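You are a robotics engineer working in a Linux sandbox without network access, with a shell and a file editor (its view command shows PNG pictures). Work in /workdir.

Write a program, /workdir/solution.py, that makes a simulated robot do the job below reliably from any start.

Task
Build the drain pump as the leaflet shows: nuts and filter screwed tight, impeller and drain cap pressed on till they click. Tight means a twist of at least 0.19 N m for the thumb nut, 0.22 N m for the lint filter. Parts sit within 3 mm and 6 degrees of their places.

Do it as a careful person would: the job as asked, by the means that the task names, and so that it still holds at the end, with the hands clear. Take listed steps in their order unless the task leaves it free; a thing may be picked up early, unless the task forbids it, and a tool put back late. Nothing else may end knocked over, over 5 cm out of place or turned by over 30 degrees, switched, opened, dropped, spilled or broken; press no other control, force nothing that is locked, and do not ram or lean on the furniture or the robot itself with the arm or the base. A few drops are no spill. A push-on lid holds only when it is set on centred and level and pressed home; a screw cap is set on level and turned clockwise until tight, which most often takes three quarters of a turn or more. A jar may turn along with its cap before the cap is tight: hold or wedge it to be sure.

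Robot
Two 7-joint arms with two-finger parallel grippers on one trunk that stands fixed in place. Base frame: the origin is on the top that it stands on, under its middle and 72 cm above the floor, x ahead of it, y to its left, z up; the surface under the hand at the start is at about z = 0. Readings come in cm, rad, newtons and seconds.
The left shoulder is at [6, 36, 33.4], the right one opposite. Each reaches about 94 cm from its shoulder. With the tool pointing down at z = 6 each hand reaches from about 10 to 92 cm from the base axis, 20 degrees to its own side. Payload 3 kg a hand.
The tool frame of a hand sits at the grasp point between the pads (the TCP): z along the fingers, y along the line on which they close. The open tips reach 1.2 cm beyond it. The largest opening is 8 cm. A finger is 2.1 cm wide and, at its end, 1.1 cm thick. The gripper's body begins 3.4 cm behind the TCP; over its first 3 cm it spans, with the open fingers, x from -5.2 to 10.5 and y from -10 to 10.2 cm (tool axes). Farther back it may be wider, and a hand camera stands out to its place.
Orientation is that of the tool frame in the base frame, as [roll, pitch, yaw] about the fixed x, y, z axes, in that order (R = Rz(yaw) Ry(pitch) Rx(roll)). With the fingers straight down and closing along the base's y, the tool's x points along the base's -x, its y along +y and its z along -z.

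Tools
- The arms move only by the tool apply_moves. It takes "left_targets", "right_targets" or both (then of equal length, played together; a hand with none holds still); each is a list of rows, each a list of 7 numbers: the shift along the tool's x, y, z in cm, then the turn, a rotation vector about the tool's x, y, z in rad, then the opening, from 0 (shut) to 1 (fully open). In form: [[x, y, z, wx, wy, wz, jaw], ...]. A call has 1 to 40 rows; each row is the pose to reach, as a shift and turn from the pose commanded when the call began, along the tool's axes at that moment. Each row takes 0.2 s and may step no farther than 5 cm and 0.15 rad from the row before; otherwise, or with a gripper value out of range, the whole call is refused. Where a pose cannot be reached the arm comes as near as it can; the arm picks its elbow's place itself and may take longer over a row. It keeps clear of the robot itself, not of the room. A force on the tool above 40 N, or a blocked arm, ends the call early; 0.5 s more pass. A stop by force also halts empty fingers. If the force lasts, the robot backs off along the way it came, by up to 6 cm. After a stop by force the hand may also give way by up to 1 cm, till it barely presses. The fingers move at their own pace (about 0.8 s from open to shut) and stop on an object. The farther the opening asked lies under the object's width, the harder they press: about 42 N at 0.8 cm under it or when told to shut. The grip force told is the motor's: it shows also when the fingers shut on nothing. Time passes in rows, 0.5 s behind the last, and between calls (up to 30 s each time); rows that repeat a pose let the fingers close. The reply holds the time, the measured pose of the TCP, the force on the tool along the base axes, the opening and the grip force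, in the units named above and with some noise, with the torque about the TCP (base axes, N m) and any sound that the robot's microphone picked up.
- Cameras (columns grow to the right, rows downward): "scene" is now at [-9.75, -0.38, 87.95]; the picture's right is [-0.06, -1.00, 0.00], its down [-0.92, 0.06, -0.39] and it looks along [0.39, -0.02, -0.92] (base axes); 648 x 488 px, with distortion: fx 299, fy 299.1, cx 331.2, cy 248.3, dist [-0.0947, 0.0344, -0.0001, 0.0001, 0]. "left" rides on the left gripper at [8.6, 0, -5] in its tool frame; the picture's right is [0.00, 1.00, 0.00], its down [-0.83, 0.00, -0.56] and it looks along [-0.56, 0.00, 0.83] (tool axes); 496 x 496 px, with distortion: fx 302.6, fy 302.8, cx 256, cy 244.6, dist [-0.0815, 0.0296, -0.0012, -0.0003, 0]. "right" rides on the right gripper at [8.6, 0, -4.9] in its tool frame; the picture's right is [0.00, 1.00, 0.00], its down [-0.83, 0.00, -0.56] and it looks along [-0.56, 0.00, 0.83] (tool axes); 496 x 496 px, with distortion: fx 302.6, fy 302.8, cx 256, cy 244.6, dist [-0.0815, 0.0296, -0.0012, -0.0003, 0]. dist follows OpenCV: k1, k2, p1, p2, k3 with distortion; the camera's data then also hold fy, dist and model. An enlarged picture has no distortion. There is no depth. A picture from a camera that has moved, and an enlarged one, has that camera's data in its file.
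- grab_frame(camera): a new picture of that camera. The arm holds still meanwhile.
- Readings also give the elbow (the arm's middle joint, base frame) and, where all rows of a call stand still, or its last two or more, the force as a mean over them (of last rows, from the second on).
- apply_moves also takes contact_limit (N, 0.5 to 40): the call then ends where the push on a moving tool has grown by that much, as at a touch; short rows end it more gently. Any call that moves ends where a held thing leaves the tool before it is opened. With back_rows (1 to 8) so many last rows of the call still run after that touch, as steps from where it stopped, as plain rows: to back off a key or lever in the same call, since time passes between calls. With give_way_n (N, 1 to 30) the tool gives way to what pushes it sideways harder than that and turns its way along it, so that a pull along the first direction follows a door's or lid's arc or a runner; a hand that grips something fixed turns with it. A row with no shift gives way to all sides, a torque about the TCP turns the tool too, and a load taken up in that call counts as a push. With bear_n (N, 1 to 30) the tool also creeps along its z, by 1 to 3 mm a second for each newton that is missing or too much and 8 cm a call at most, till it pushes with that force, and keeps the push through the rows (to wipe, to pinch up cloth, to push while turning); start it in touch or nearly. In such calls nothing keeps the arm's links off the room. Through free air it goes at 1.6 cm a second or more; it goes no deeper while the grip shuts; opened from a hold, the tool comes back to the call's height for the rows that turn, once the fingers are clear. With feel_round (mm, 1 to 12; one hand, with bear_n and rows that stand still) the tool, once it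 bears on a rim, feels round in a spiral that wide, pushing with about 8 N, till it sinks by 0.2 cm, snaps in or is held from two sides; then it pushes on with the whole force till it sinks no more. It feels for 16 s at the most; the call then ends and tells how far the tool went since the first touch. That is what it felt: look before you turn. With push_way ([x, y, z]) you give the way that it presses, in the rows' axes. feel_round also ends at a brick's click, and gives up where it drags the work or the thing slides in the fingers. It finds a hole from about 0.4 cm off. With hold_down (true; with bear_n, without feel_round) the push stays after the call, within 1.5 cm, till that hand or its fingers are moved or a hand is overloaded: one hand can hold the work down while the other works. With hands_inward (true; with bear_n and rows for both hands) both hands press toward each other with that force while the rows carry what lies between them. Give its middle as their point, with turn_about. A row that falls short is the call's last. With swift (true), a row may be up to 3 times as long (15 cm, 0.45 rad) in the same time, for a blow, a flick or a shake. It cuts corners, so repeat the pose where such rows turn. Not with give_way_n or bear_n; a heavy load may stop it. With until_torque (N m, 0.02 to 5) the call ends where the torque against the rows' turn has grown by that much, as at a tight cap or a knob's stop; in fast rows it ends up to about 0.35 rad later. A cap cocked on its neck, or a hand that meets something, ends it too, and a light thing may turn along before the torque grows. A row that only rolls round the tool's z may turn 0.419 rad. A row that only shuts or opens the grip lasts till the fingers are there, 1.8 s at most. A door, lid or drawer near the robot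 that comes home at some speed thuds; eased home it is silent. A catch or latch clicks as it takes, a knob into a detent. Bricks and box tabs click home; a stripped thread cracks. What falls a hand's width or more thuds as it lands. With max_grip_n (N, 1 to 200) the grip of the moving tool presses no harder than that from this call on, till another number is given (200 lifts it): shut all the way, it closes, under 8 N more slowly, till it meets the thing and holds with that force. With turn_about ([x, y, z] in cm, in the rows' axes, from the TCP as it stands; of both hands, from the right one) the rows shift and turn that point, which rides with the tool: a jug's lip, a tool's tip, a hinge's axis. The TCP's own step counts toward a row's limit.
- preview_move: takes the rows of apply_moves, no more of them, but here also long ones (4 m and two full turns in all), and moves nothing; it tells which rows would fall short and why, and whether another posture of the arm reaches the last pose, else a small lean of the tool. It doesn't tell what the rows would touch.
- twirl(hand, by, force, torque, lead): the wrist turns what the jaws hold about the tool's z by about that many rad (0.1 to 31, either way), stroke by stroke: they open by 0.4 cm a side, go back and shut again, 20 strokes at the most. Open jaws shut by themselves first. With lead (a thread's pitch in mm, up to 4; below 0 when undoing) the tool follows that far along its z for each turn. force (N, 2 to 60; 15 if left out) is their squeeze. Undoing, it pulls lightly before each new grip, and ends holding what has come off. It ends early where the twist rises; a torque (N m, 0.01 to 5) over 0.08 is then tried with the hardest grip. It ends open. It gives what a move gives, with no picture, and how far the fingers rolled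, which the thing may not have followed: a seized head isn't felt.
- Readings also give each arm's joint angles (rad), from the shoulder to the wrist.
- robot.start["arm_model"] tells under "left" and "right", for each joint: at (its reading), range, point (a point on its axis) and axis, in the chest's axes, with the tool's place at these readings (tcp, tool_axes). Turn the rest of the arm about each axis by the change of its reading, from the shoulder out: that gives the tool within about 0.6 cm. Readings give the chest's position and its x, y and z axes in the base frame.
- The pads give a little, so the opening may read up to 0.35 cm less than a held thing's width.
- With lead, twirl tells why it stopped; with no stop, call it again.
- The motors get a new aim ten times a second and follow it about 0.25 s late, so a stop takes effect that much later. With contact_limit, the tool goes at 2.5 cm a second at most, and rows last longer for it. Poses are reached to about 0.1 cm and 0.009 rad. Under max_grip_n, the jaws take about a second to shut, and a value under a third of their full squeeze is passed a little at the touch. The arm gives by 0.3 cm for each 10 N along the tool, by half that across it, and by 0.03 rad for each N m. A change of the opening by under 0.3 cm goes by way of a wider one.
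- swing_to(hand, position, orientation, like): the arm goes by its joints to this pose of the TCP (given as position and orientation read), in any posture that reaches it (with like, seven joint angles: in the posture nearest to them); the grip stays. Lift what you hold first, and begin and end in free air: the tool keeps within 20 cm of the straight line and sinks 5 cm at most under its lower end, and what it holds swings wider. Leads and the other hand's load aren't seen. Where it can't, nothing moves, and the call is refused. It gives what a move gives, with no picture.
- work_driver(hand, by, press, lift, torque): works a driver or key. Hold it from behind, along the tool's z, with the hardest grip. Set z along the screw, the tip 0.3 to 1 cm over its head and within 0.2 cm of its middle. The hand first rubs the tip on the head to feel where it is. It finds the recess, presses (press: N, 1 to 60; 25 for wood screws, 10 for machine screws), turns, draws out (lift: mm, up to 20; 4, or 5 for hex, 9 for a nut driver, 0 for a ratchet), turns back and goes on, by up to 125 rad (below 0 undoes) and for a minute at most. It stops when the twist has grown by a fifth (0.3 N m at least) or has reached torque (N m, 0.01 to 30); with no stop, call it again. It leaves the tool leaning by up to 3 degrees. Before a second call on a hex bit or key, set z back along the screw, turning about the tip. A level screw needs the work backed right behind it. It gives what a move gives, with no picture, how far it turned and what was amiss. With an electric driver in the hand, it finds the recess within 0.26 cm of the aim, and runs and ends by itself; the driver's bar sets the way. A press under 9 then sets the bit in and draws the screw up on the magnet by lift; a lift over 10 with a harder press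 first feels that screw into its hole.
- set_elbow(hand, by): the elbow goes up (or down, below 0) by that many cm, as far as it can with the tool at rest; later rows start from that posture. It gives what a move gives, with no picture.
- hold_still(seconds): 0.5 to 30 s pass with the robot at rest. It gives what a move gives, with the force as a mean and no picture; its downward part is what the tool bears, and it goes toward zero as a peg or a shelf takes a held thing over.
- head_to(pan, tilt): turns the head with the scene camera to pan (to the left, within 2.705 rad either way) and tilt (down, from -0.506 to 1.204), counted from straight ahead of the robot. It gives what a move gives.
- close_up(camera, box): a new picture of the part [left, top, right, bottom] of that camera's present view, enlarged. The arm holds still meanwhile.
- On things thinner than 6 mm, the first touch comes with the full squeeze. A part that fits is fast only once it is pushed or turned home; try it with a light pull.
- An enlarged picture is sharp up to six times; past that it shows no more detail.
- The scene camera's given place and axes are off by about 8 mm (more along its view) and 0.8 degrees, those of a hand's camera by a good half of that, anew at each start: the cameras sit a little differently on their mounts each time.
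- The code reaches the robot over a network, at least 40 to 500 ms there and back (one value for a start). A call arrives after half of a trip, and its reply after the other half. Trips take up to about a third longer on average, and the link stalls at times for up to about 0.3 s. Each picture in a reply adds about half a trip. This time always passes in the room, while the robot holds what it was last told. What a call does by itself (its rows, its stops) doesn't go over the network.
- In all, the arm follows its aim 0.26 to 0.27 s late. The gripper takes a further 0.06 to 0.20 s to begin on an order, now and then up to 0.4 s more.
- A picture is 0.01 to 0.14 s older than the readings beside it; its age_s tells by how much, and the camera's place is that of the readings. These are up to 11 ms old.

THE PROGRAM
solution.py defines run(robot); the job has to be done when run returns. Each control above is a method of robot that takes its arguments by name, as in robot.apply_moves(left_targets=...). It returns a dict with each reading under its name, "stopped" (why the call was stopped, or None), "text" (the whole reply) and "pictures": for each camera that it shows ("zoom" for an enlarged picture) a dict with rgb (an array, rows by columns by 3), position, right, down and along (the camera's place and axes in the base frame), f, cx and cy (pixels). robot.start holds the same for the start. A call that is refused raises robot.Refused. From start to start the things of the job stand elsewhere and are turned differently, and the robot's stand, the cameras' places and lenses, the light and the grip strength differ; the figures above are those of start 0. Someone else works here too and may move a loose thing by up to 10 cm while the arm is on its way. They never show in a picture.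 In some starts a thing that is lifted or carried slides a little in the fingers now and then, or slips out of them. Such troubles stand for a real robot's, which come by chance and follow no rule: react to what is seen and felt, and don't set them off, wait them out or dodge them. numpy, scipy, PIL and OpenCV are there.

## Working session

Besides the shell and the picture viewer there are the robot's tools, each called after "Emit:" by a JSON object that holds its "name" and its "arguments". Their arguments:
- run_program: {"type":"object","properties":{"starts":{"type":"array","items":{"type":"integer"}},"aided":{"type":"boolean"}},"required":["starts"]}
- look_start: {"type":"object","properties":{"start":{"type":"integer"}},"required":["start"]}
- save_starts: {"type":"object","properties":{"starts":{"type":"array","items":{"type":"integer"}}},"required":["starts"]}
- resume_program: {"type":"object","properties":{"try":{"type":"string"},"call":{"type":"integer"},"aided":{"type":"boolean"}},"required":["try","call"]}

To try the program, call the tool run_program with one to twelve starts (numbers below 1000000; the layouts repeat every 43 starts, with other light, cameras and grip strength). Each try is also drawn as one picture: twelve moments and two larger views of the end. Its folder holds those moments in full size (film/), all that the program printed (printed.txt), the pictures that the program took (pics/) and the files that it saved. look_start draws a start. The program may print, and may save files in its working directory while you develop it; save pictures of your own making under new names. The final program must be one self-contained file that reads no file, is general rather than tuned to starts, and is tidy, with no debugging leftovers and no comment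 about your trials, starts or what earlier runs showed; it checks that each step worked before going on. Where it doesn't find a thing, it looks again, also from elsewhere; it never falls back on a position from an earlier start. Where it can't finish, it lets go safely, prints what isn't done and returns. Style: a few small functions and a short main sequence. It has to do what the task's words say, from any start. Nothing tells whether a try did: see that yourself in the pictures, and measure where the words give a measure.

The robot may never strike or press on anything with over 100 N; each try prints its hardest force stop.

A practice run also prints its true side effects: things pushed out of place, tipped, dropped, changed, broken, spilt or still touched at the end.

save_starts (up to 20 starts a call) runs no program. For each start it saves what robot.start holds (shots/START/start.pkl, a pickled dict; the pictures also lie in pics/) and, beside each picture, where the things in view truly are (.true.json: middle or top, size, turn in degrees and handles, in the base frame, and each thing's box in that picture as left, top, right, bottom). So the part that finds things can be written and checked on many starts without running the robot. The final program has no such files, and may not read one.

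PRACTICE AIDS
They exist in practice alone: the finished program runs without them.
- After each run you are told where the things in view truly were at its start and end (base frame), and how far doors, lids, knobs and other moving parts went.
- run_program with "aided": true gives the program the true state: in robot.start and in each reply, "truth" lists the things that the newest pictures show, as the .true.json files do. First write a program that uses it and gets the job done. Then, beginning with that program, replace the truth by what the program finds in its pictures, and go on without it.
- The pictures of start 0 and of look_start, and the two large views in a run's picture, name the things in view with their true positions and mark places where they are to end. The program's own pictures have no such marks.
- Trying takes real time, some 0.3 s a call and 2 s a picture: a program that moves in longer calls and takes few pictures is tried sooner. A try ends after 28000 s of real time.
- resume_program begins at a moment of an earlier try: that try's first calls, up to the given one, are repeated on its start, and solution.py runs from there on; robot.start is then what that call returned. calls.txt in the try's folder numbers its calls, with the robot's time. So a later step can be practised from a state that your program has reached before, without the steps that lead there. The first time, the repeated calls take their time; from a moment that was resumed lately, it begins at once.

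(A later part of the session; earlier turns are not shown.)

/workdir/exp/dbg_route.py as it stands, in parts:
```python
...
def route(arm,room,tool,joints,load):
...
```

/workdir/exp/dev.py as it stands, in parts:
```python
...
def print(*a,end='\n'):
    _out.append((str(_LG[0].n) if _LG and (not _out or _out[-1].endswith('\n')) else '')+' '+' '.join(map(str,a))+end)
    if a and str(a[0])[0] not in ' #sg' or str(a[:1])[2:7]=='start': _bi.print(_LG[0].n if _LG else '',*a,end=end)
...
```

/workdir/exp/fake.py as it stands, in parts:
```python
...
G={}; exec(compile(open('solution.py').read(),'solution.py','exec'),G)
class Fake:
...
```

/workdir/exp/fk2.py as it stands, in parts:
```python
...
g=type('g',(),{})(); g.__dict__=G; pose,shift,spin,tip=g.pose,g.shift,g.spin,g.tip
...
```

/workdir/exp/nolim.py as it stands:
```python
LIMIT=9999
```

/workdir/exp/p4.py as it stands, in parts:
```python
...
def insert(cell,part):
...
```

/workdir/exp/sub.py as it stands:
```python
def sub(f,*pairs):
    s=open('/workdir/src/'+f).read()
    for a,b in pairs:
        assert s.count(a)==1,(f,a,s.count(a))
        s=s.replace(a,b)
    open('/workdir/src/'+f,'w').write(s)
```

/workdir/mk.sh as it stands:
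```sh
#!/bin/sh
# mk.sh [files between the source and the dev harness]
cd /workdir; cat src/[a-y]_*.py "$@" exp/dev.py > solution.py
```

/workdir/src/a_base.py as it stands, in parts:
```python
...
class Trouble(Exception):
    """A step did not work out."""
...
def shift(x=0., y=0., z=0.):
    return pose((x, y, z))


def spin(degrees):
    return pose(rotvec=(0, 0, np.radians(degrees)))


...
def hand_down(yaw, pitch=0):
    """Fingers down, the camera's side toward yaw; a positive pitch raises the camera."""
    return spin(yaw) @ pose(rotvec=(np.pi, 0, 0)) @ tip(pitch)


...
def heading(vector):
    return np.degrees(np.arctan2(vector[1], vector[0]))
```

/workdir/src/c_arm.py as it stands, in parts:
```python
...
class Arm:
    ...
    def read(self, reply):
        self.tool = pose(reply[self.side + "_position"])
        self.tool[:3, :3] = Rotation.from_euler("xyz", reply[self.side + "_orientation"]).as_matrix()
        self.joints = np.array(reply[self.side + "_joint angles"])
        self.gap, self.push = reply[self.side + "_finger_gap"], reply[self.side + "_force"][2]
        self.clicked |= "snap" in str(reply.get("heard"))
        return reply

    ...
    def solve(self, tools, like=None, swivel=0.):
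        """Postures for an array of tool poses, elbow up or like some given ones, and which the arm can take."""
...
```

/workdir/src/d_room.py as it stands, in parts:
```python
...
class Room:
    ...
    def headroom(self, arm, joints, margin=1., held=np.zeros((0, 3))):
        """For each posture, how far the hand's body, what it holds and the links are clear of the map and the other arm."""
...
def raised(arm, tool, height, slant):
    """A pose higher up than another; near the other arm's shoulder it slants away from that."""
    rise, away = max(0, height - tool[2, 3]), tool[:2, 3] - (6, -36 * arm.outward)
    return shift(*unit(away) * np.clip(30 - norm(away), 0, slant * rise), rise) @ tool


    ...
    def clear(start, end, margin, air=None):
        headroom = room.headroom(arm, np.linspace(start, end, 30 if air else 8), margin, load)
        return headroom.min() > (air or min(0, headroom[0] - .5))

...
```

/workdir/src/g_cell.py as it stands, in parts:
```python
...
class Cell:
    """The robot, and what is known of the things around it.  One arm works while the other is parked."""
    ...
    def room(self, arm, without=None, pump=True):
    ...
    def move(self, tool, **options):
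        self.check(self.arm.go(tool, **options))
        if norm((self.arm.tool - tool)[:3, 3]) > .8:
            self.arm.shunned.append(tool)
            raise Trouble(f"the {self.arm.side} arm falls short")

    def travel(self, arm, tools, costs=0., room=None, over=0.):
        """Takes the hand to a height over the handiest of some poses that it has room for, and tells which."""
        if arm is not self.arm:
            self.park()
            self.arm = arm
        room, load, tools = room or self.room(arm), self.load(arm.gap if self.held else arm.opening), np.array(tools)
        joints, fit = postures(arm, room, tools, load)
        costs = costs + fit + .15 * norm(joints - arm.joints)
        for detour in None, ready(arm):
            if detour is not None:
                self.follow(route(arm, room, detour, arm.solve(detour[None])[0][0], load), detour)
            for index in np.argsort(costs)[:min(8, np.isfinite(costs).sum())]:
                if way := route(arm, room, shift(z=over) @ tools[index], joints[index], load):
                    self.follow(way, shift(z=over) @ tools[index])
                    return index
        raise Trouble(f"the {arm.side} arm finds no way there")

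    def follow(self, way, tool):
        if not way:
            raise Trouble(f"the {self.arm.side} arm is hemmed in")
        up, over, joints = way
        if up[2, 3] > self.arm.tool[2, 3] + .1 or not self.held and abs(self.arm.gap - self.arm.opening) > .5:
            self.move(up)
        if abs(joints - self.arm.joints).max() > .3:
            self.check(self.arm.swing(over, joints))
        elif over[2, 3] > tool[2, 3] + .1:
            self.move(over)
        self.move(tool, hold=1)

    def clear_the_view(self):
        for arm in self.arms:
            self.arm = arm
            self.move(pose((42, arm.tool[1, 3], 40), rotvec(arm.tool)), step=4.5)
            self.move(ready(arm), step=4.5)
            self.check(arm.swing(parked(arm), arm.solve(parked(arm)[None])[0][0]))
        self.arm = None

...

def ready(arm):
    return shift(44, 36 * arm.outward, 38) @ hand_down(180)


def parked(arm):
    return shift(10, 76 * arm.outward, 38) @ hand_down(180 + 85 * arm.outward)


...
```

```bash
cd /workdir && cat exp/t9.py; OMP_NUM_THREADS=1 python3 exp/t9.py 2>&1 | tail -50; ls runs | tail -20; cat runs/025*/printed.txt | head -70
```

```text
import pickle,re,collections,sys
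sys.path.insert(0,'exp')
exec(open('/workdir/solution.py').read().split('def prepare')[0])
L=pickle.load(open('runs/025_start1/log.pkl','rb'))
class R: start=pickle.load(open('shots/1/start.pkl','rb'))
cell=Cell(R); arm=cell.arms[1]; cell.board=cell.motor=shift(200,0,1); cell.leaflet=shift(80,0,0); room=cell.room(arm)
print(np.round(arm.pivots,1),np.round(arm.limits,2))
Rr=collections.defaultdict(list)
for i,e in enumerate(L):
    if e[0]=='note' and e[1][0]=='probe':
        _,name,c,az,yaw,z,pitch=e[1]; r=L[i+1][2]
        t=r.get('right hand would fall short','')
        m=re.search(r'\(row (\d+): ([^;]*); short by ([\d.]+) cm',t); D=[34,*range(30,6,-2)]
        d=D[int(m[1])-1]+float(m[3]) if m else 8
        ds=np.arange(8,40,.5); T=np.array([shift(c[0]+x*np.cos(np.radians(az)),c[1]+x*np.sin(np.radians(az)),z)@hand_down(yaw,pitch) for x in ds])
        ok=np.isfinite(postures(arm,room,T,skin(fingers(4)))[1]); mine=ds[ok.argmax()] if ok.any() else 99
        Rr[name,z,pitch,az].append('%3d:%4.0f/%2.0f%s'%(yaw,d,mine,'!' if mine<d else ' '))
for k in sorted(Rr): print('%-22s'%str(k),''.join(Rr[k]))
[[  6.  -36.   33.4]
 [  6.  -36.   33.4]
 [ -1.  -37.6  64.2]
 [  6.6 -34.8  66. ]
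 [ 40.5 -22.6  50.5]
 [ 40.5 -22.6  50.5]
 [ 48.8 -19.7  39.8]] [[-2.86  2.86]
 [-1.73  1.73]
 [-2.86  2.86]
 [ 0.1   3.04]
 [-2.86  2.86]
 [-0.58  3.12]
 [-3.65  2.08]]
('mast', 2, -25, 0)      0:   8/ 8  30:   8/ 8  60:  11/13 150:  22/18!180:  18/18 210:  14/18 240:  16/35 270:  15/25 300:  11/13 330:   8/ 8 
('mast', 2, 0, -45)      0:  19/99  30:  44/99  60:  46/99 150:  19/99 180:  19/99 210:  33/99 240:  18/99 270:  19/99 300:  19/99 330:  30/99 
('mast', 2, 0, 0)        0:   8/10  30:  10/12  60:  13/15 150:  10/12 180:  14/16 210:  10/12 240:  14/16 270:  14/16 300:  13/16 330:  10/12 
('mast', 2, 0, 45)       0:  12/14  30:   9/12  60:   9/12 150:  33/26!180:  12/14 210:  14/16 240:  33/16!270:  12/14 300:  14/16 330:  14/16 
('mast', 2, 40, 0)       0:  20/23  30:  16/22  60:  17/99 150:   8/10 180:   8/10 210:   8/10 240:  10/11 270:  15/16 300:  19/18!330:  17/22 
('mast', 20, 0, 0)       0:   8/10  30:   8/12  60:   8/15 150:   8/12 180:   9/16 210:   8/12 240:   8/16 270:   9/16 300:   8/16 330:   8/12 
('other', 2, -25, -50)   0:  18/18  30:  20/21  60:  22/22 150:  22/99 180:  22/37 210:  22/34 240:  20/23 270:  16/16 300:  14/14 330:  14/14 
('other', 2, -25, 5)     0:  43/14! 30:  46/99  60:  48/99 150:  39/99 180:  29/24!210:  25/23!240:  22/23 270:  21/22 300:  20/20 330:  37/16!
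('other', 2, 0, -75)     0:  21/22  30:  21/22  60:  19/20 150:  19/33 180:  21/22 210:  21/22 240:  19/20 270:  16/17 300:  17/16!330:  19/20 
('other', 2, 0, -50)     0:  20/20  30:  21/22  60:  21/22 150:  21/21 180:  20/20 210:  22/22 240:  21/22 270:  19/20 300:  16/18 330:  17/18 
('other', 2, 0, -25)     0:  17/18  30:  20/20  60:  21/22 150:  21/22 180:  20/20 210:  20/20 240:  21/22 270:  21/22 300:  19/19 330:  17/16!
('other', 2, 0, 5)       0:  37/16! 30:  37/18! 60:  38/20!150:  37/19!180:  37/22!210:  38/20!240:  37/20!270:  37/22!300:  37/21!330:  37/19!
('other', 2, 40, -50)    0:  24/24  30:  21/22  60:  20/20 150:  15/16 180:  16/16 210:  20/20 240:  23/23 270:  24/24 300:  27/30 330:  26/28 
('other', 2, 40, 5)      0:  32/28! 30:  24/27  60:  23/24 150:  38/15!180:  46/15!210:  51/99 240:  52/99 270:  52/99 300:  52/99 330:  41/99 
('other', 20, 0, -50)    0:  21/24  30:  22/26  60:  20/26 150:  19/24 180:  21/24 210:  22/26 240:  20/26 270:  18/24 300:  19/21 330:  20/22 
('other', 20, 0, 5)      0:  36/20! 30:  36/20! 60:  36/24!150:  36/22!180:  36/24!210:  36/23!240:  36/24!270:  36/25!300:  36/25!330:  36/22!
('own', 2, -25, -30)     0:  19/21  30:  19/21  90:  22/23 120:  23/23 150:  24/99 180:  21/24 210:  22/23 240:  20/22 270:  18/21 300:  15/21 330:  17/22 
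('own', 2, -25, 40)      0:  16/21  30:  16/21  90:  18/21 120:  21/22 150:  22/22 180:  30/27!210:  25/99 240:  23/99 270:  22/24 300:  22/22 330:  20/22 
('own', 2, 0, -30)       0:  18/38  30:  20/38  90:  21/31 120:  21/31 150:  21/31 180:  18/31 210:  21/31 240:  21/31 270:  21/31 300:  17/31 330:  16/31 
('own', 2, 0, 10)        0:  16/31  30:  17/31  90:  21/31 120:  21/31 150:  18/31 180:  21/31 210:  21/31 240:  21/31 270:  21/31 300:  21/31 330:  19/31 
('own', 2, 0, 40)        0:  19/31  30:  25/31  90:  20/99 120:  21/31 150:  21/31 180:  19/31 210:  21/31 240:  21/31 270:  20/31 300:  21/31 330:  21/31 
('own', 2, 0, 70)        0:  21/31  30:  19/31  90:  17/31 120:  20/99 150:  21/31 180:  21/31 210:  19/31 240:  21/31 270:  21/31 300:  20/31 330:  21/31 
('own', 2, 40, -30)      0:  58/28! 30:  55/24! 90:  17/18 120:  14/16 150:  14/16 180:  14/16 210:  18/18 240:  20/21 270:  23/24 300:  24/30 330:  51/99 
('own', 2, 40, 40)       0:  24/26  30:  52/99  90:  24/24 120:  21/22 150:  19/20 180:  14/16 210:  15/16 240:  15/16 270:  16/16 300:  21/20!330:  23/23 
('own', 20, 0, -30)      0:  26/32  30:  26/32  90:  24/32 120:  24/32 150:  24/32 180:  24/32 210:  26/32 240:  26/32 270:  24/32 300:  26/32 330:  26/32 
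('own', 20, 0, 40)       0:  24/32  30:  26/32  90:  24/99 120:  24/32 150:  24/32 180:  24/32 210:  24/32 240:  24/32 270:  24/32 300:  24/32 330:  24/32 
028_start100
028_start104
028_start43
028_start45
028_start47
028_start52
028_start53
028_start56
028_start60
028_start89
028_start94
028_start98
029_start1
029_start11
029_start14
029_start16
029_start2
029_start5
029_start6
029_start7
calls 343 clock 242.7 real 376 cpu 3
```

```bash
cd /workdir && cat exp/sub.py && python3 - <<'EOF'
import sys; sys.path.insert(0,'exp')
from sub import sub
sub('src/g_cell.py',
('''        for detour in None, ready(arm):
            if detour is not None:
                self.follow(route(arm, room, detour, arm.solve(detour[None])[0][0], load), detour)
            for index''','''        for detour in None, drawn_in(arm, arm.tool[:3, 3]), drawn_in(arm, tools[costs.argmin(), :3, 3]):
            if detour is not None and (way := route(arm, room, detour, arm.solve(detour[None])[0][0], load)):
                self.follow(way, detour)
            for index'''),
('''        if not way:
            raise Trouble(f"the {self.arm.side} arm is hemmed in")
''',''),
('''            self.move(ready(arm), step=4.5)
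''','''            self.move(drawn_in(arm, (99, 36 * arm.outward)), step=4.5)
'''),
('''def ready(arm):
    return shift(44, 36 * arm.outward, 38) @ hand_down(180)


def parked(arm):
    return shift(10, 76 * arm.outward, 38) @ hand_down(180 + 85 * arm.outward)
''','''def drawn_in(arm, toward):
    """The hand high up and near its shoulder, on the side of a point."""
    azimuth = np.clip(heading(np.subtract(toward[:2], (6, 36 * arm.outward))) * arm.outward, -45, 85) * arm.outward
    return shift(6, 36 * arm.outward, 38) @ spin(azimuth) @ shift(39) @ hand_down(180)


def parked(arm):
    return drawn_in(arm, (0, 99 * arm.outward))
'''))
EOF
./mk.sh exp/nolim.py; export OMP_NUM_THREADS=1; (python3 exp/fk2.py 14 0 4 10 16 > /tmp/f1.txt 2>&1 &  python3 exp/fk2.py 12 18 9 19 3 > /tmp/f2.txt 2>&1; wait); cat /tmp/f1.txt /tmp/f2.txt
```

```text
def sub(f,*pairs):
    s=open('/workdir/src/'+f).read()
    for a,b in pairs:
        assert s.count(a)==1,(f,a,s.count(a))
        s=s.replace(a,b)
    open('/workdir/src/'+f,'w').write(s)
layout 14
116 Trying again: the right arm is hemmed in
411 calls 411 clock 480.97069326836345 real 58 cpu 43
  relays ['[50.   36.    0.51] 4 -0.10', '[ 34.  -16.    4.6] 0 -0.10']
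layout 0
108 Trying again: the right arm is hemmed in
109 Trying again: the right arm is hemmed in
110 Trying again: the right arm is hemmed in
440 calls 440 clock 516.6955660469291 real 55 cpu 88
  relays ['[46.   28.    0.46] 0 -0.10', '[46.   28.    0.95] 0 -0.10', '[ 32.  -14.    2.2] 0 -0.10', '[ 34.   -16.     2.32] 43 -0.10']
layout 4
66 Trying again: the right arm finds no way there
78 Trying again: the right arm finds no way there
302 Trying again: the left arm is hemmed in
431 calls 431 clock 516.1212443873299 real 39 cpu 122
  relays ['[ 44.   -44.     0.94] 0 -0.10', '[24.   16.    1.95] 0 -0.10', '[30.  12.   2.2] 0 -0.10']
layout 10
207 Trying again: the left arm is hemmed in
252 Trying again: there is no room for the fingers at the left nut
262 Trying again: there is no room for the fingers at the left nut
274 Trying again: there is no room for the fingers at the left nut
286 Trying again: there is no room for the fingers at the left nut
298 Trying again: there is no room for the fingers at the left nut
310 Trying again: there is no room for the fingers at the left nut
322 Trying again: there is no room for the fingers at the left nut
334 Trying again: there is no room for the fingers at the left nut
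334 FAILED the left nut cannot be fitted
334 FAILED search right nut
339 Not done: the right arm finds no way there
342 calls 342 clock 425.02796103500793 real 195 cpu 283
  relays ['[24.    0.    1.95] 0 -0.10', '[ 36.   -36.     5.06] 0 -0.10']
layout 16
405 calls 405 clock 454.1321586337426 real 58 cpu 330
  relays ['[ 44.  -24.    0.8] 0 -0.10', '[ 40.   -28.     3.59] 0 -0.10', '[24.   -4.    1.45] 0 -0.10']
layout 12
78 Trying again: there is no room for the fingers at the bearing
87 Trying again: there is no room for the fingers at the bearing
96 Trying again: there is no room for the fingers at the bearing
105 Trying again: there is no room for the fingers at the bearing
114 Trying again: there is no room for the fingers at the bearing
123 Trying again: there is no room for the fingers at the bearing
132 Trying again: there is no room for the fingers at the bearing
141 Trying again: there is no room for the fingers at the bearing
141 FAILED the bearing cannot be fitted
205 Trying again: the right arm is hemmed in
206 Trying again: the right arm is hemmed in
207 Trying again: the right arm is hemmed in
208 Trying again: the right arm is hemmed in
209 Trying again: the right arm is hemmed in
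210 Trying again: the right arm is hemmed in
!! row unreachable right [27.95 41.01 35.35] [[ 1.25  1.06  0.05  0.39  0.07  1.58 -0.82]]
211 Trying again: the right arm is hemmed in
!! row unreachable right [27.95 41.01 40.35] [[ 1.24  1.01  0.08  0.43  0.04  1.66 -0.8 ]]
212 Trying again: the right arm is hemmed in
212 FAILED the impeller cannot be fitted
212 Trying again: the right arm is hemmed in
!! row unreachable right [27.95 41.01 40.35] [[ 1.24  1.01  0.1   0.43  0.03  1.66 -0.8 ]]
!! row unreachable right [27.95 41.01 45.35] [[ 1.25  1.01  0.12  0.43 -0.02  1.66 -0.78]]
214 Trying again: the right arm is hemmed in
!! row unreachable right [27.95 41.01 45.35] [[ 1.24  1.01  0.15  0.43 -0.04  1.66 -0.77]]
!! row unreachable right [27.95 41.01 50.35] [[ 1.27  1.01  0.17  0.43 -0.1   1.66 -0.74]]
216 Trying again: the right arm is hemmed in
!! row unreachable right [27.95 41.01 50.35] [[ 1.27  1.01  0.19  0.43 -0.12  1.66 -0.74]]
!! row unreachable right [27.95 41.01 55.35] [[ 1.3   1.01  0.2   0.43 -0.16  1.66 -0.7 ]]
218 Trying again: the right arm is hemmed in
!! row unreachable right [27.95 41.01 55.35] [[ 1.3   1.01  0.21  0.43 -0.17  1.66 -0.7 ]]
!! row unreachable right [27.95 41.01 60.35] [[ 1.32  1.01  0.21  0.43 -0.2   1.66 -0.65]]
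220 Trying again: the right arm is hemmed in
!! row unreachable right [27.95 41.01 60.35] [[ 1.32  1.01  0.21  0.43 -0.21  1.66 -0.65]]
!! row unreachable right [27.95 41.01 65.35] [[ 1.33  1.01  0.21  0.43 -0.23  1.66 -0.59]]
222 Trying again: the right arm is hemmed in
!! row unreachable right [27.95 41.01 65.35] [[ 1.33  1.01  0.21  0.43 -0.23  1.66 -0.59]]
!! row unreachable right [27.95 41.01 70.35] [[ 1.33  1.01  0.19  0.43 -0.24  1.66 -0.52]]
224 Trying again: the right arm is hemmed in
!! row unreachable right [27.95 41.01 70.35] [[ 1.33  1.01  0.18  0.43 -0.24  1.66 -0.52]]
!! row unreachable right [27.95 41.01 75.35] [[ 1.33  1.01  0.18  0.43 -0.23  1.66 -0.46]]
226 Trying again: the right arm is hemmed in
226 FAILED the red seal cannot be fitted
226 Trying again: the right arm is hemmed in
!! row unreachable right [27.95 41.01 75.35] [[ 1.33  1.01  0.17  0.43 -0.23  1.66 -0.46]]
!! row unreachable right [27.95 41.01 80.35] [[ 1.33  1.01  0.16  0.43 -0.21  1.66 -0.39]]
228 Trying again: the right arm is hemmed in
!! row unreachable right [27.95 41.01 80.35] [[ 1.33  1.01  0.16  0.43 -0.21  1.66 -0.38]]
!! row unreachable right [27.95 41.01 85.35] [[ 1.31  1.01  0.15  0.43 -0.18  1.66 -0.3 ]]
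230 Trying again: the right arm is hemmed in
!! row unreachable right [27.95 41.01 85.35] [[ 1.3   1.01  0.15  0.43 -0.17  1.66 -0.28]]
!! row unreachable right [27.95 41.01 90.35] [[ 1.28  1.01  0.14  0.43 -0.16  1.66 -0.2 ]]
232 Trying again: the right arm is hemmed in
!! row unreachable right [27.95 41.01 90.35] [[ 1.27  1.01  0.15  0.43 -0.17  1.66 -0.21]]
!! row unreachable right [27.95 41.01 95.35] [[ 1.24  1.01  0.15  0.43 -0.16  1.66 -0.21]]
234 Trying again: the right arm is hemmed in
!! row unreachable right [27.95 41.01 95.35] [[ 1.24  1.01  0.15  0.43 -0.16  1.66 -0.21]]
!! row unreachable right [ 27.95  41.01 100.35] [[ 1.2   1.01  0.16  0.43 -0.19  1.66 -0.25]]
236 Trying again: the right arm is hemmed in
!! row unreachable right [ 27.95  41.01 100.35] [[ 1.21  1.01  0.15  0.43 -0.16  1.66 -0.23]]
!! row unreachable right [ 27.95  41.01 105.35] [[ 1.15  1.01  0.16  0.43 -0.23  1.66 -0.3 ]]
418 calls 418 clock 507.374456724377 real 136 cpu 104
  relays ['[50.   32.    0.45] 0 -0.10']
layout 18
263 Trying again: the left arm finds no way there
274 Trying again: the left arm finds no way there
285 Trying again: the left arm finds no way there
297 Trying again: the left arm finds no way there
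454 calls 454 clock 536.6616721944342 real 134 cpu 207
  relays ['[ 46.   -36.     1.18] 0 -0.10', '[ 34.  -16.    2.2] 0 -0.10', '[ 36. -16.   2.] 0 -0.10']
layout 9
271 Trying again: the right arm is hemmed in
422 calls 422 clock 506.78980965615295 real 62 cpu 255
  relays ['[44.   30.    0.95] 0 -0.10', '[26.   10.    2.34] 14 -0.10', '[ 38.   -26.     4.59] 0 -0.10']
layout 19
472 calls 472 clock 577.5122015504976 real 39 cpu 288
  relays ['[24.  -2.   1.8] 0 -0.10', '[24.   -6.    2.54] 104 -0.10', '[24.  -6.   2.2] 0 -0.10', '[ 36.  -10.    4.6] 0 -0.10', '[24.   -6.    2.21] 123 -0.10', '[24.   -6.    2.18] 14 -0.10']
layout 3
364 calls 364 clock 412.076956343012 real 33 cpu 311
  relays ['[ 34.  -16.    4.6] 0 -0.10']Traceback (most recent call last):
  File "<stdin>", line 3, in <module>
  File "/workdir/exp/sub.py", line 2, in sub
    s=open('/workdir/src/'+f).read()
      ~~~~^^^^^^^^^^^^^^^^^^^
FileNotFoundError: [Errno 2] No such file or directory: '/workdir/src/src/g_cell.py'
```

```bash
cd /workdir && python3 - <<'EOF'
import sys; sys.path.insert(0,'exp')
from sub import sub
sub('g_cell.py',
('''        for detour in None, ready(arm):
            if detour is not None:
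                self.follow(route(arm, room, detour, arm.solve(detour[None])[0][0], load), detour)
            for index''','''        for detour in None, drawn_in(arm, arm.tool[:3, 3]), drawn_in(arm, tools[costs.argmin(), :3, 3]):
            if detour is not None and (way := route(arm, room, detour, arm.solve(detour[None])[0][0], load)):
                self.follow(way, detour)
            for index'''),
('''        if not way:
            raise Trouble(f"the {self.arm.side} arm is hemmed in")
''',''),
('''            self.move(ready(arm), step=4.5)
''','''            self.move(drawn_in(arm, (99, 36 * arm.outward)), step=4.5)
'''),
('''def ready(arm):
    return shift(44, 36 * arm.outward, 38) @ hand_down(180)


def parked(arm):
    return shift(10, 76 * arm.outward, 38) @ hand_down(180 + 85 * arm.outward)
''','''def drawn_in(arm, toward):
    """The hand high up and near its shoulder, on the side of a point."""
    azimuth = np.clip(heading(np.subtract(toward[:2], (6, 36 * arm.outward))) * arm.outward, -45, 85) * arm.outward
    return shift(6, 36 * arm.outward, 38) @ spin(azimuth) @ shift(39) @ hand_down(180)


def parked(arm):
    return drawn_in(arm, (0, 99 * arm.outward))
'''))
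EOF
cat > fk.sh <<'EOF'
#!/bin/sh
# fk.sh "layouts A" "layouts B"
cd /workdir; ./mk.sh exp/nolim.py; export OMP_NUM_THREADS=1
python3 exp/fk2.py $1 > /tmp/f1.txt 2>&1 &
python3 exp/fk2.py $2 > /tmp/f2.txt 2>&1; wait
cat /tmp/f1.txt /tmp/f2.txt | sed 's/^[0-9]* //' | uniq -c | cut -c1-200 | head -${3:-60}
EOF
chmod +x fk.sh; ./fk.sh "14 0 4 10" "12 18 9"
```

```text
      1 layout 14
      1 calls 397 clock 453.82195838467277 real 62 cpu 44
      1  relays ['[50.   36.    0.51] 4 -0.10', '[ 34.  -16.    4.6] 0 -0.10']
      1 layout 0
      3 Trying again: the right arm finds no way there
      1 calls 440 clock 517.6516341222438 real 79 cpu 103
      1  relays ['[46.   28.    0.46] 0 -0.10', '[46.   28.    0.95] 0 -0.10', '[ 32.  -14.    2.2] 0 -0.10', '[ 34.   -16.     2.32] 43 -0.10']
      1 layout 4
      2 Trying again: the right arm finds no way there
      1 Trying again: the left arm finds no way there
      1 calls 427 clock 507.1630161247639 real 43 cpu 141
      1  relays ['[ 44.   -44.     0.94] 0 -0.10', '[24.   16.    1.95] 0 -0.10', '[30.  12.   2.2] 0 -0.10']
      1 layout 10
      1 Trying again: the left arm finds no way there
      8 Trying again: there is no room for the fingers at the left nut
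      1 FAILED the left nut cannot be fitted
      1 FAILED search right nut
      1 Not done: the right arm finds no way there
      1 calls 344 clock 431.4102577161415 real 189 cpu 311
      1  relays ['[24.    0.    1.95] 0 -0.10', '[ 36.   -36.     5.06] 0 -0.10']
      1 layout 12
      8 Trying again: there is no room for the fingers at the bearing
      1 FAILED the bearing cannot be fitted
      1 calls 448 clock 524.6013487732848 real 84 cpu 69
      1  relays ['[50.   32.    0.45] 0 -0.10', '[ 40.   -34.     0.95] 0 -0.10']
      1 layout 18
      4 Trying again: the left arm finds no way there
      1 calls 462 clock 548.91984250122 real 130 cpu 174
      1  relays ['[ 46.   -36.     1.18] 0 -0.10', '[ 34.  -16.    2.2] 0 -0.10', '[ 36. -16.   2.] 0 -0.10']
      1 layout 9
      1 Trying again: the right arm finds no way there
      1 calls 438 clock 541.8903659575373 real 64 cpu 228
      1  relays ['[44.   30.    0.95] 0 -0.10', '[26.   10.    2.34] 14 -0.10', '[ 38.   -26.     4.59] 0 -0.10']
```

```bash
cd /workdir && cat > exp/dbg_route.py <<'EOF'
import sys
src=open('/workdir/exp/fk2.py').read().split("for n in args:")[0]
exec(src)
np.set_printoptions(precision=2,suppress=True,linewidth=170)
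_route=g.route; LAST=[]
def route(arm,room,tool,joints,load):
    w=_route(arm,room,tool,joints,load)
    if w is None: LAST.append((g.copy(arm),room,tool,joints,load))
    return w
def show(arm,room,tool,joints,load):
        print('NO ROUTE',arm.side,'from',arm.tool[:3,3],round(g.heading(arm.tool[:3,0])),arm.joints,'to',tool[:3,3],round(g.heading(tool[:3,0])),joints)
        for height,slant in (0,0),(21,0),(21,.9),(30,0),(30,.9),(42,.4):
            e=np.array([g.raised(arm,x,height,slant) for x in (arm.tool,tool)])
            q,ok=arm.solve(e,np.array([arm.joints,joints]))
            h=lambda a,b,m:room.headroom(arm,np.linspace(a,b,10),m,load)
            print('  ',height,slant,ok,'up',h(arm.joints,q[0],.25)[[0,3,6,9]].round(1),'across',h(q[0],q[1],1.).round(0),'down',h(joints,q[1],.25)[[0,3,6,9]].round(1))
_travel=g.Cell.travel
def travel(s,*a,**k):
    LAST.clear()
    try: return _travel(s,*a,**k)
    except g.Trouble:
        import traceback; print('FAIL',[f.name for f in traceback.extract_stack()[-6:-1]],len(LAST))
        seen=set()
        for x in LAST:
            key=(tuple(x[0].tool[:3,3].round()),x[2][2,3]==38)
            if key not in seen: seen.add(key); show(*x)
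        sys.exit()
g.Cell.travel=travel
G['route']=route
for n in args:
    os.chdir('/workdir'); f=Fake(n); os.chdir('/tmp/fk'); G['_out'].clear(); G['_LG'].clear(); G['run'](f)
EOF
export OMP_NUM_THREADS=1; (python3 exp/dbg_route.py 0;python3 exp/dbg_route.py 4; python3 exp/dbg_route.py 10) > /tmp/d0.txt & (python3 exp/dbg_route.py 18; python3 exp/dbg_route.py 9) > /tmp/d12.txt; wait; cat /tmp/d0.txt /tmp/d12.txt
```

```text
FAIL ['install', 'install', 'pick_up', 'set_up', 'set_up'] 23
NO ROUTE right from [14.   -8.1   5.11] 0 [ 2.01  0.16 -0.84  2.94 -1.08  0.04 -0.89] to [46.   27.49  4.09] -90 [ 0.77  0.99  0.27  1.56  0.22  0.25 -0.9 ]
   0 0 [ True  True] up [2.7 2.7 2.7 2.7] across [  2.  -4. -10. -13. -11. -12.  -1.  -1.  -1.   3.] down [0.1 0.9 1.8 2.6]
   21 0 [False  True] up [ 2.7  0.7 -2.1 -1.1] across [-1.  3.  8. 10. 13. 13. 10. 10. 12. 16.] down [ 0.1  6.7 13.2 16.4]
   21 0.9 [False  True] up [ 2.7  0.7 -2.1 -1.1] across [-1.  3.  8. 10. 13. 13. 10. 10. 12. 16.] down [ 0.1  6.7 13.2 16.4]
   30 0 [ True  True] up [  2.7 -75.3 -65.7  18.1] across [18. 18. 11. 13. 14. 11.  7.  6.  8. 16.] down [ 0.1  9.7 17.1 15.9]
   30 0.9 [ True  True] up [  2.7 -75.3 -65.7  18.1] across [18. 18. 11. 13. 14. 11.  7.  6.  8. 16.] down [ 0.1  9.7 17.1 15.9]
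   42 0.4 [False  True] up [  2.7 -76.1   4.2  15.7] across [16. 15. 22. 31. 14. 17. 18. 17. 13. 16.] down [ 0.1 13.4 17.4 15.9]
NO ROUTE right from [14.   -8.1   5.11] 0 [ 2.01  0.16 -0.84  2.94 -1.08  0.04 -0.89] to [33.58 -8.42 38.  ] -135 [ 0.79 -0.52  0.    2.46 -0.    1.2  -0.  ]
   0 0 [ True  True] up [2.7 2.7 2.7 2.7] across [ 2.  3. -3. -6. -2.  5.  8. 10. 12. 14.] down [13.8 13.8 13.8 13.8]
   21 0 [False  True] up [ 2.7  0.7 -2.1 -1.1] across [-1.  1.  3.  5.  7.  8. 10. 11. 12. 14.] down [13.8 13.8 13.8 13.8]
   21 0.9 [False  True] up [ 2.7  0.7 -2.1 -1.1] across [-1.  1.  3.  5.  7.  8. 10. 11. 12. 14.] down [13.8 13.8 13.8 13.8]
   30 0 [ True  True] up [  2.7 -75.3 -65.7  18.1] across [18. 19. 23.  7.  9. 11. 13. 13. 13. 14.] down [13.8 13.8 13.8 13.8]
   30 0.9 [ True  True] up [  2.7 -75.3 -65.7  18.1] across [18. 19. 23.  7.  9. 11. 13. 13. 13. 14.] down [13.8 13.8 13.8 13.8]
   42 0.4 [False  True] up [  2.7 -76.1   4.2  15.7] across [16. 14. 17. 21. 25.  9. 11. 14. 15. 15.] down [13.8 14.5 15.1 15.4]
FAIL ['run', 'install', 'install', 'pick_up', 'approach'] 3
NO ROUTE right from [22.78 -9.4  15.66] 0 [ 0.99 -0.28 -0.05  2.88  0.3   0.72 -2.45] to [18.48 -9.4   5.66] 180 [ 1.22  0.26 -0.04  2.81 -1.82  0.45 -3.3 ]
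   0 0 [ True  True] up [3.7 3.7 3.7 3.7] across [ 4.  2.  3.  1. -1. -2. -1.  5.  4.  3.] down [0.3 1.5 2.7 4.1]
   21 0 [ True False] up [3.7 0.1 1.2 2.3] across [ 2.  2.  2.  2.  2.  1. -2. -3. -3. -3.] down [  0.3 -77.9 -71.1  -3.4]
   21 0.9 [ True False] up [3.7 0.1 1.2 2.3] across [ 2.  2.  2.  2.  2.  1. -2. -3. -3. -3.] down [  0.3 -77.9 -71.1  -3.4]
   30 0 [ True False] up [3.7 1.9 4.8 7.7] across [8. 8. 8. 6. 5. 5. 5. 4. 4. 3.] down [  0.3 -74.8 -64.    3. ]
   30 0.9 [ True False] up [3.7 1.9 4.8 7.7] across [8. 8. 8. 6. 5. 5. 5. 4. 4. 3.] down [  0.3 -74.8 -64.    3. ]
   42 0.4 [ True False] up [ 3.7  7.5  9.8 15.2] across [15. 15. 14. 14. 13. 13. 12. 11. 10.  9.] down [  0.3 -72.4 -56.7   9.5]
NO ROUTE right from [33.58 -8.42 38.  ] -135 [ 0.79 -0.52  0.    2.46 -0.    1.2   0.  ] to [18.48 -9.4   5.66] 180 [ 1.22  0.26 -0.04  2.81 -1.82  0.45 -3.3 ]
   0 0 [ True  True] up [13.8 13.8 13.8 13.8] across [14. 12. 10.  9.  7.  3.  1.  2.  5.  3.] down [0.3 1.5 2.7 4.1]
   21 0 [ True False] up [13.8 13.8 13.8 13.8] across [14. 11. 10.  9.  7.  6.  4.  3. -2. -3.] down [  0.3 -77.9 -71.1  -3.4]
   21 0.9 [ True False] up [13.8 13.8 13.8 13.8] across [14. 11. 10.  9.  7.  6.  4.  3. -2. -3.] down [  0.3 -77.9 -71.1  -3.4]
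   30 0 [ True False] up [13.8 13.8 13.8 13.8] across [14. 12. 12. 11. 10.  8.  7.  6.  4.  3.] down [  0.3 -74.8 -64.    3. ]
   30 0.9 [ True False] up [13.8 13.8 13.8 13.8] across [14. 12. 12. 11. 10.  8.  7.  6.  4.  3.] down [  0.3 -74.8 -64.    3. ]
   42 0.4 [ True False] up [13.8 14.4 15.1 15.4] across [15. 15. 15. 15. 14. 13. 13. 12. 11.  9.] down [  0.3 -72.4 -56.7   9.5]
FAIL ['run', 'install', 'install', 'put_in', 'line_up'] 0
FAIL ['run', 'install', 'install', 'pick_up', 'approach'] 3
NO ROUTE left from [24.88 10.9  16.69] 0 [ 0.4  -0.34  0.49  2.85  0.49  0.83 -2.66] to [21.  10.9  6.4] 0 [ 0.96  0.22 -0.    2.81 -1.89  0.29 -0.32]
   0 0 [ True  True] up [2.5 2.5 2.5 2.5] across [ 2.  0. -2. -4. -5. -7. -8. -5. -1.  4.] down [0.4 1.6 2.8 4. ]
   21 0 [ True False] up [2.5 3.1 4.5 2.3] across [ 2.  2.  3.  3.  2. -1. -2. -2. -3. -4.] down [ 0.4 -2.9 -1.  -3.5]
   21 0.9 [ True False] up [2.5 3.1 4.5 2.3] across [ 2.  2.  3.  3.  2. -1. -2. -2. -3. -4.] down [ 0.4 -2.9 -1.  -3.5]
   30 0 [ True False] up [2.5 6.  5.  7.5] across [ 8.  8.  9. 10.  9.  9. 15. 15. 17. 22.] down [ 0.4  5.7 10.3 22. ]
   30 0.9 [ True False] up [2.5 6.  5.  7.5] across [ 8.  8.  9. 10.  9.  9. 15. 15. 17. 22.] down [ 0.4  5.7 10.3 22. ]
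   42 0.4 [ True False] up [ 2.5  7.8 11.4 13.5] across [ 13.  13.  10.   8.   5.  -1.  -4. -12. -27. -33.] down [  0.4  -6.9 -32.2 -32.7]
NO ROUTE left from [33.58  8.42 38.  ] 135 [ 0.79 -0.52 -0.    2.46  0.    1.2  -0.  ] to [21.  10.9  6.4] 0 [ 0.96  0.22 -0.    2.81 -1.89  0.29 -0.32]
   0 0 [ True  True] up [13.8 13.8 13.8 13.8] across [14. 12. 10.  9.  5.  2. -2. -6. -8.  4.] down [0.4 1.6 2.8 4. ]
   21 0 [ True False] up [13.8 13.8 13.8 13.8] across [14. 11. 10.  9.  7.  6.  4. -0. -2. -4.] down [ 0.4 -2.9 -1.  -3.5]
   21 0.9 [ True False] up [13.8 13.8 13.8 13.8] across [14. 11. 10.  9.  7.  6.  4. -0. -2. -4.] down [ 0.4 -2.9 -1.  -3.5]
   30 0 [ True False] up [13.8 13.8 13.8 13.8] across [14. 14. 15. 14. 13. 12. 11. 15. 17. 22.] down [ 0.4  5.7 10.3 22. ]
   30 0.9 [ True False] up [13.8 13.8 13.8 13.8] across [14. 14. 15. 14. 13. 12. 11. 15. 17. 22.] down [ 0.4  5.7 10.3 22. ]
   42 0.4 [ True False] up [13.8 14.4 15.1 15.4] across [ 15.  12.  10.   7.   4.   2.  -5. -12. -28. -33.] down [  0.4  -6.9 -32.2 -32.7]
FAIL ['install', 'install', 'pick_up', 'set_up', 'set_up'] 26
NO ROUTE right from [ 12.48 -16.58   4.49] 107 [ 1.16  0.06  0.16  2.99 -0.49  0.57 -3.21] to [25.91 10.    5.74] 0 [ 1.61  0.54 -0.27  2.29 -1.4   0.69 -0.47]
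   0 0 [False  True] up [3. 3. 3. 3.] across [  3.   3. -90. -92. -91.  -1.  -1.  -1.   2.   3.] down [0.1 0.9 1.8 2.6]
   21 0 [False  True] up [ 3.   1.1 -0.9  1.9] across [ 2.  2.  3.  7.  7. 10. 10.  8.  6.  5.] down [0.1 6.4 6.4 4.9]
   21 0.9 [False  True] up [ 3.   1.1 -0.9  1.9] across [ 2.  2.  3.  7.  7. 10. 10.  8.  6.  5.] down [0.1 6.4 6.4 4.9]
   30 0 [ True  True] up [3.  2.3 2.5 5.5] across [ 6.  8.  8.  8. 10. 10.  9.  7.  5.  3.] down [0.1 7.  3.2 3.2]
   30 0.9 [ True  True] up [3.  2.3 2.5 5.5] across [ 6.  8.  8.  8. 10. 10.  9.  7.  5.  3.] down [0.1 7.  3.2 3.2]
   42 0.4 [False  True] up [ 3.   3.7  9.6 13. ] across [13. 14. 15. 15. 15. 12. 10.  8.  5.  3.] down [0.1 3.5 0.4 3.2]
NO ROUTE right from [ 12.48 -16.58   4.49] 107 [ 1.16  0.06  0.16  2.99 -0.49  0.57 -3.21] to [33.58 -8.42 38.  ] -135 [ 0.79 -0.52  0.    2.46 -0.    1.2   0.  ]
   0 0 [False  True] up [3. 3. 3. 3.] across [ 3. -0.  3. -2.  2.  2.  5. 10. 12. 14.] down [13.8 13.8 13.8 13.8]
   21 0 [False  True] up [ 3.   1.1 -0.9  1.9] across [ 2.  3.  4.  5.  7.  8.  9. 10. 12. 14.] down [13.8 13.8 13.8 13.8]
   21 0.9 [False  True] up [ 3.   1.1 -0.9  1.9] across [ 2.  3.  4.  5.  7.  8.  9. 10. 12. 14.] down [13.8 13.8 13.8 13.8]
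   30 0 [ True  True] up [3.  2.3 2.5 5.5] across [ 6.  8.  9.  9. 10. 11. 11. 12. 12. 14.] down [13.8 13.8 13.8 13.8]
   30 0.9 [ True  True] up [3.  2.3 2.5 5.5] across [ 6.  8.  9.  9. 10. 11. 11. 12. 12. 14.] down [13.8 13.8 13.8 13.8]
   42 0.4 [False  True] up [ 3.   3.7  9.6 13. ] across [13. 14. 14. 14. 15. 15. 16. 16. 15. 15.] down [13.8 14.4 15.1 15.4]
```

```bash
cd /workdir && grep -n -B12 -A12 "finds no way" /tmp/fk/out10.txt | head -60
```

```text
66-185    motor 1.00 [0. 0. 0.] 0.00  
67-187    held 1.00 [-0.  0. -0.] [ 0. -0.  0.]
68-188    motor 1.00 [0. 0. 0.] 0.00  
69-190    down 2.83 [0.   0.   9.03] t0.0
70-190 # 190 red seal in t 219.1879063780602
71-194    motor 1.00 [0. 0. 0.] 0.00  sits 1.00 [0.  0.  6.2] t0.0
72-194    RESULT red seal True 0.00
73-194 # 194 housing t 221.5879063780602
74-199    far 1.00 [ 38.  -36.8   5.1] 0
75-201    near 1.00 1.00 [ 38.  -36.8   5.1] 0 left final 86
76-204    gap 5.7 5.8
77-205 # 205 housing held t 233.41216891738574
78:209 Trying again: the left arm finds no way there
79-214    set up [ 36.   -36.     5.06] 0 -0.10
80-219    refind 1.00 [ 30.5 -18.    1. ] 0.00
81-222    far 1.00 [ 36.   -36.     5.06] 0
82-225    near 1.00 1.00 [ 36.   -36.     5.06] 0 left final 90
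83-228    gap 5.7 5.8
84-229 # 229 housing held t 264.76610503024693
85-234    held 1.00 [0. 0. 0.] [ 0.  0. -0.]
86-235    motor 1.00 [0. 0. 0.] 0.00  
87-237    held 1.00 [ 0. -0.  0.] [ 0.  0. -0.]
88-238    motor 1.00 [0. 0. 0.] 0.00  
89-240    down -0.05 [0.   0.   6.55] t0.0
90-240 # 240 housing in t 277.56747399679847
--
108-307    refind 1.00 [ 30.5 -18.    1. ] 0.00
109-312    far 1.00 [ 19.1 -28.8   1.2] 0
110-312 Trying again: there is no room for the fingers at the left nut
111-319    refind 1.00 [ 30.5 -18.    1. ] 0.00
112-324    far 1.00 [ 19.1 -28.8   1.2] 0
113-324 Trying again: there is no room for the fingers at the left nut
114-331    refind 1.00 [ 30.5 -18.    1. ] 0.00
115-336    far 1.00 [ 19.1 -28.8   1.2] 0
116-336 Trying again: there is no room for the fingers at the left nut
117-336 FAILED the left nut cannot be fitted
118-336 # 336 right nut t 416.68692114236217
119-336 FAILED search right nut
120:341 Not done: the right arm finds no way there
121-344 calls 344 clock 431.4102577161415 real 189 cpu 311
```

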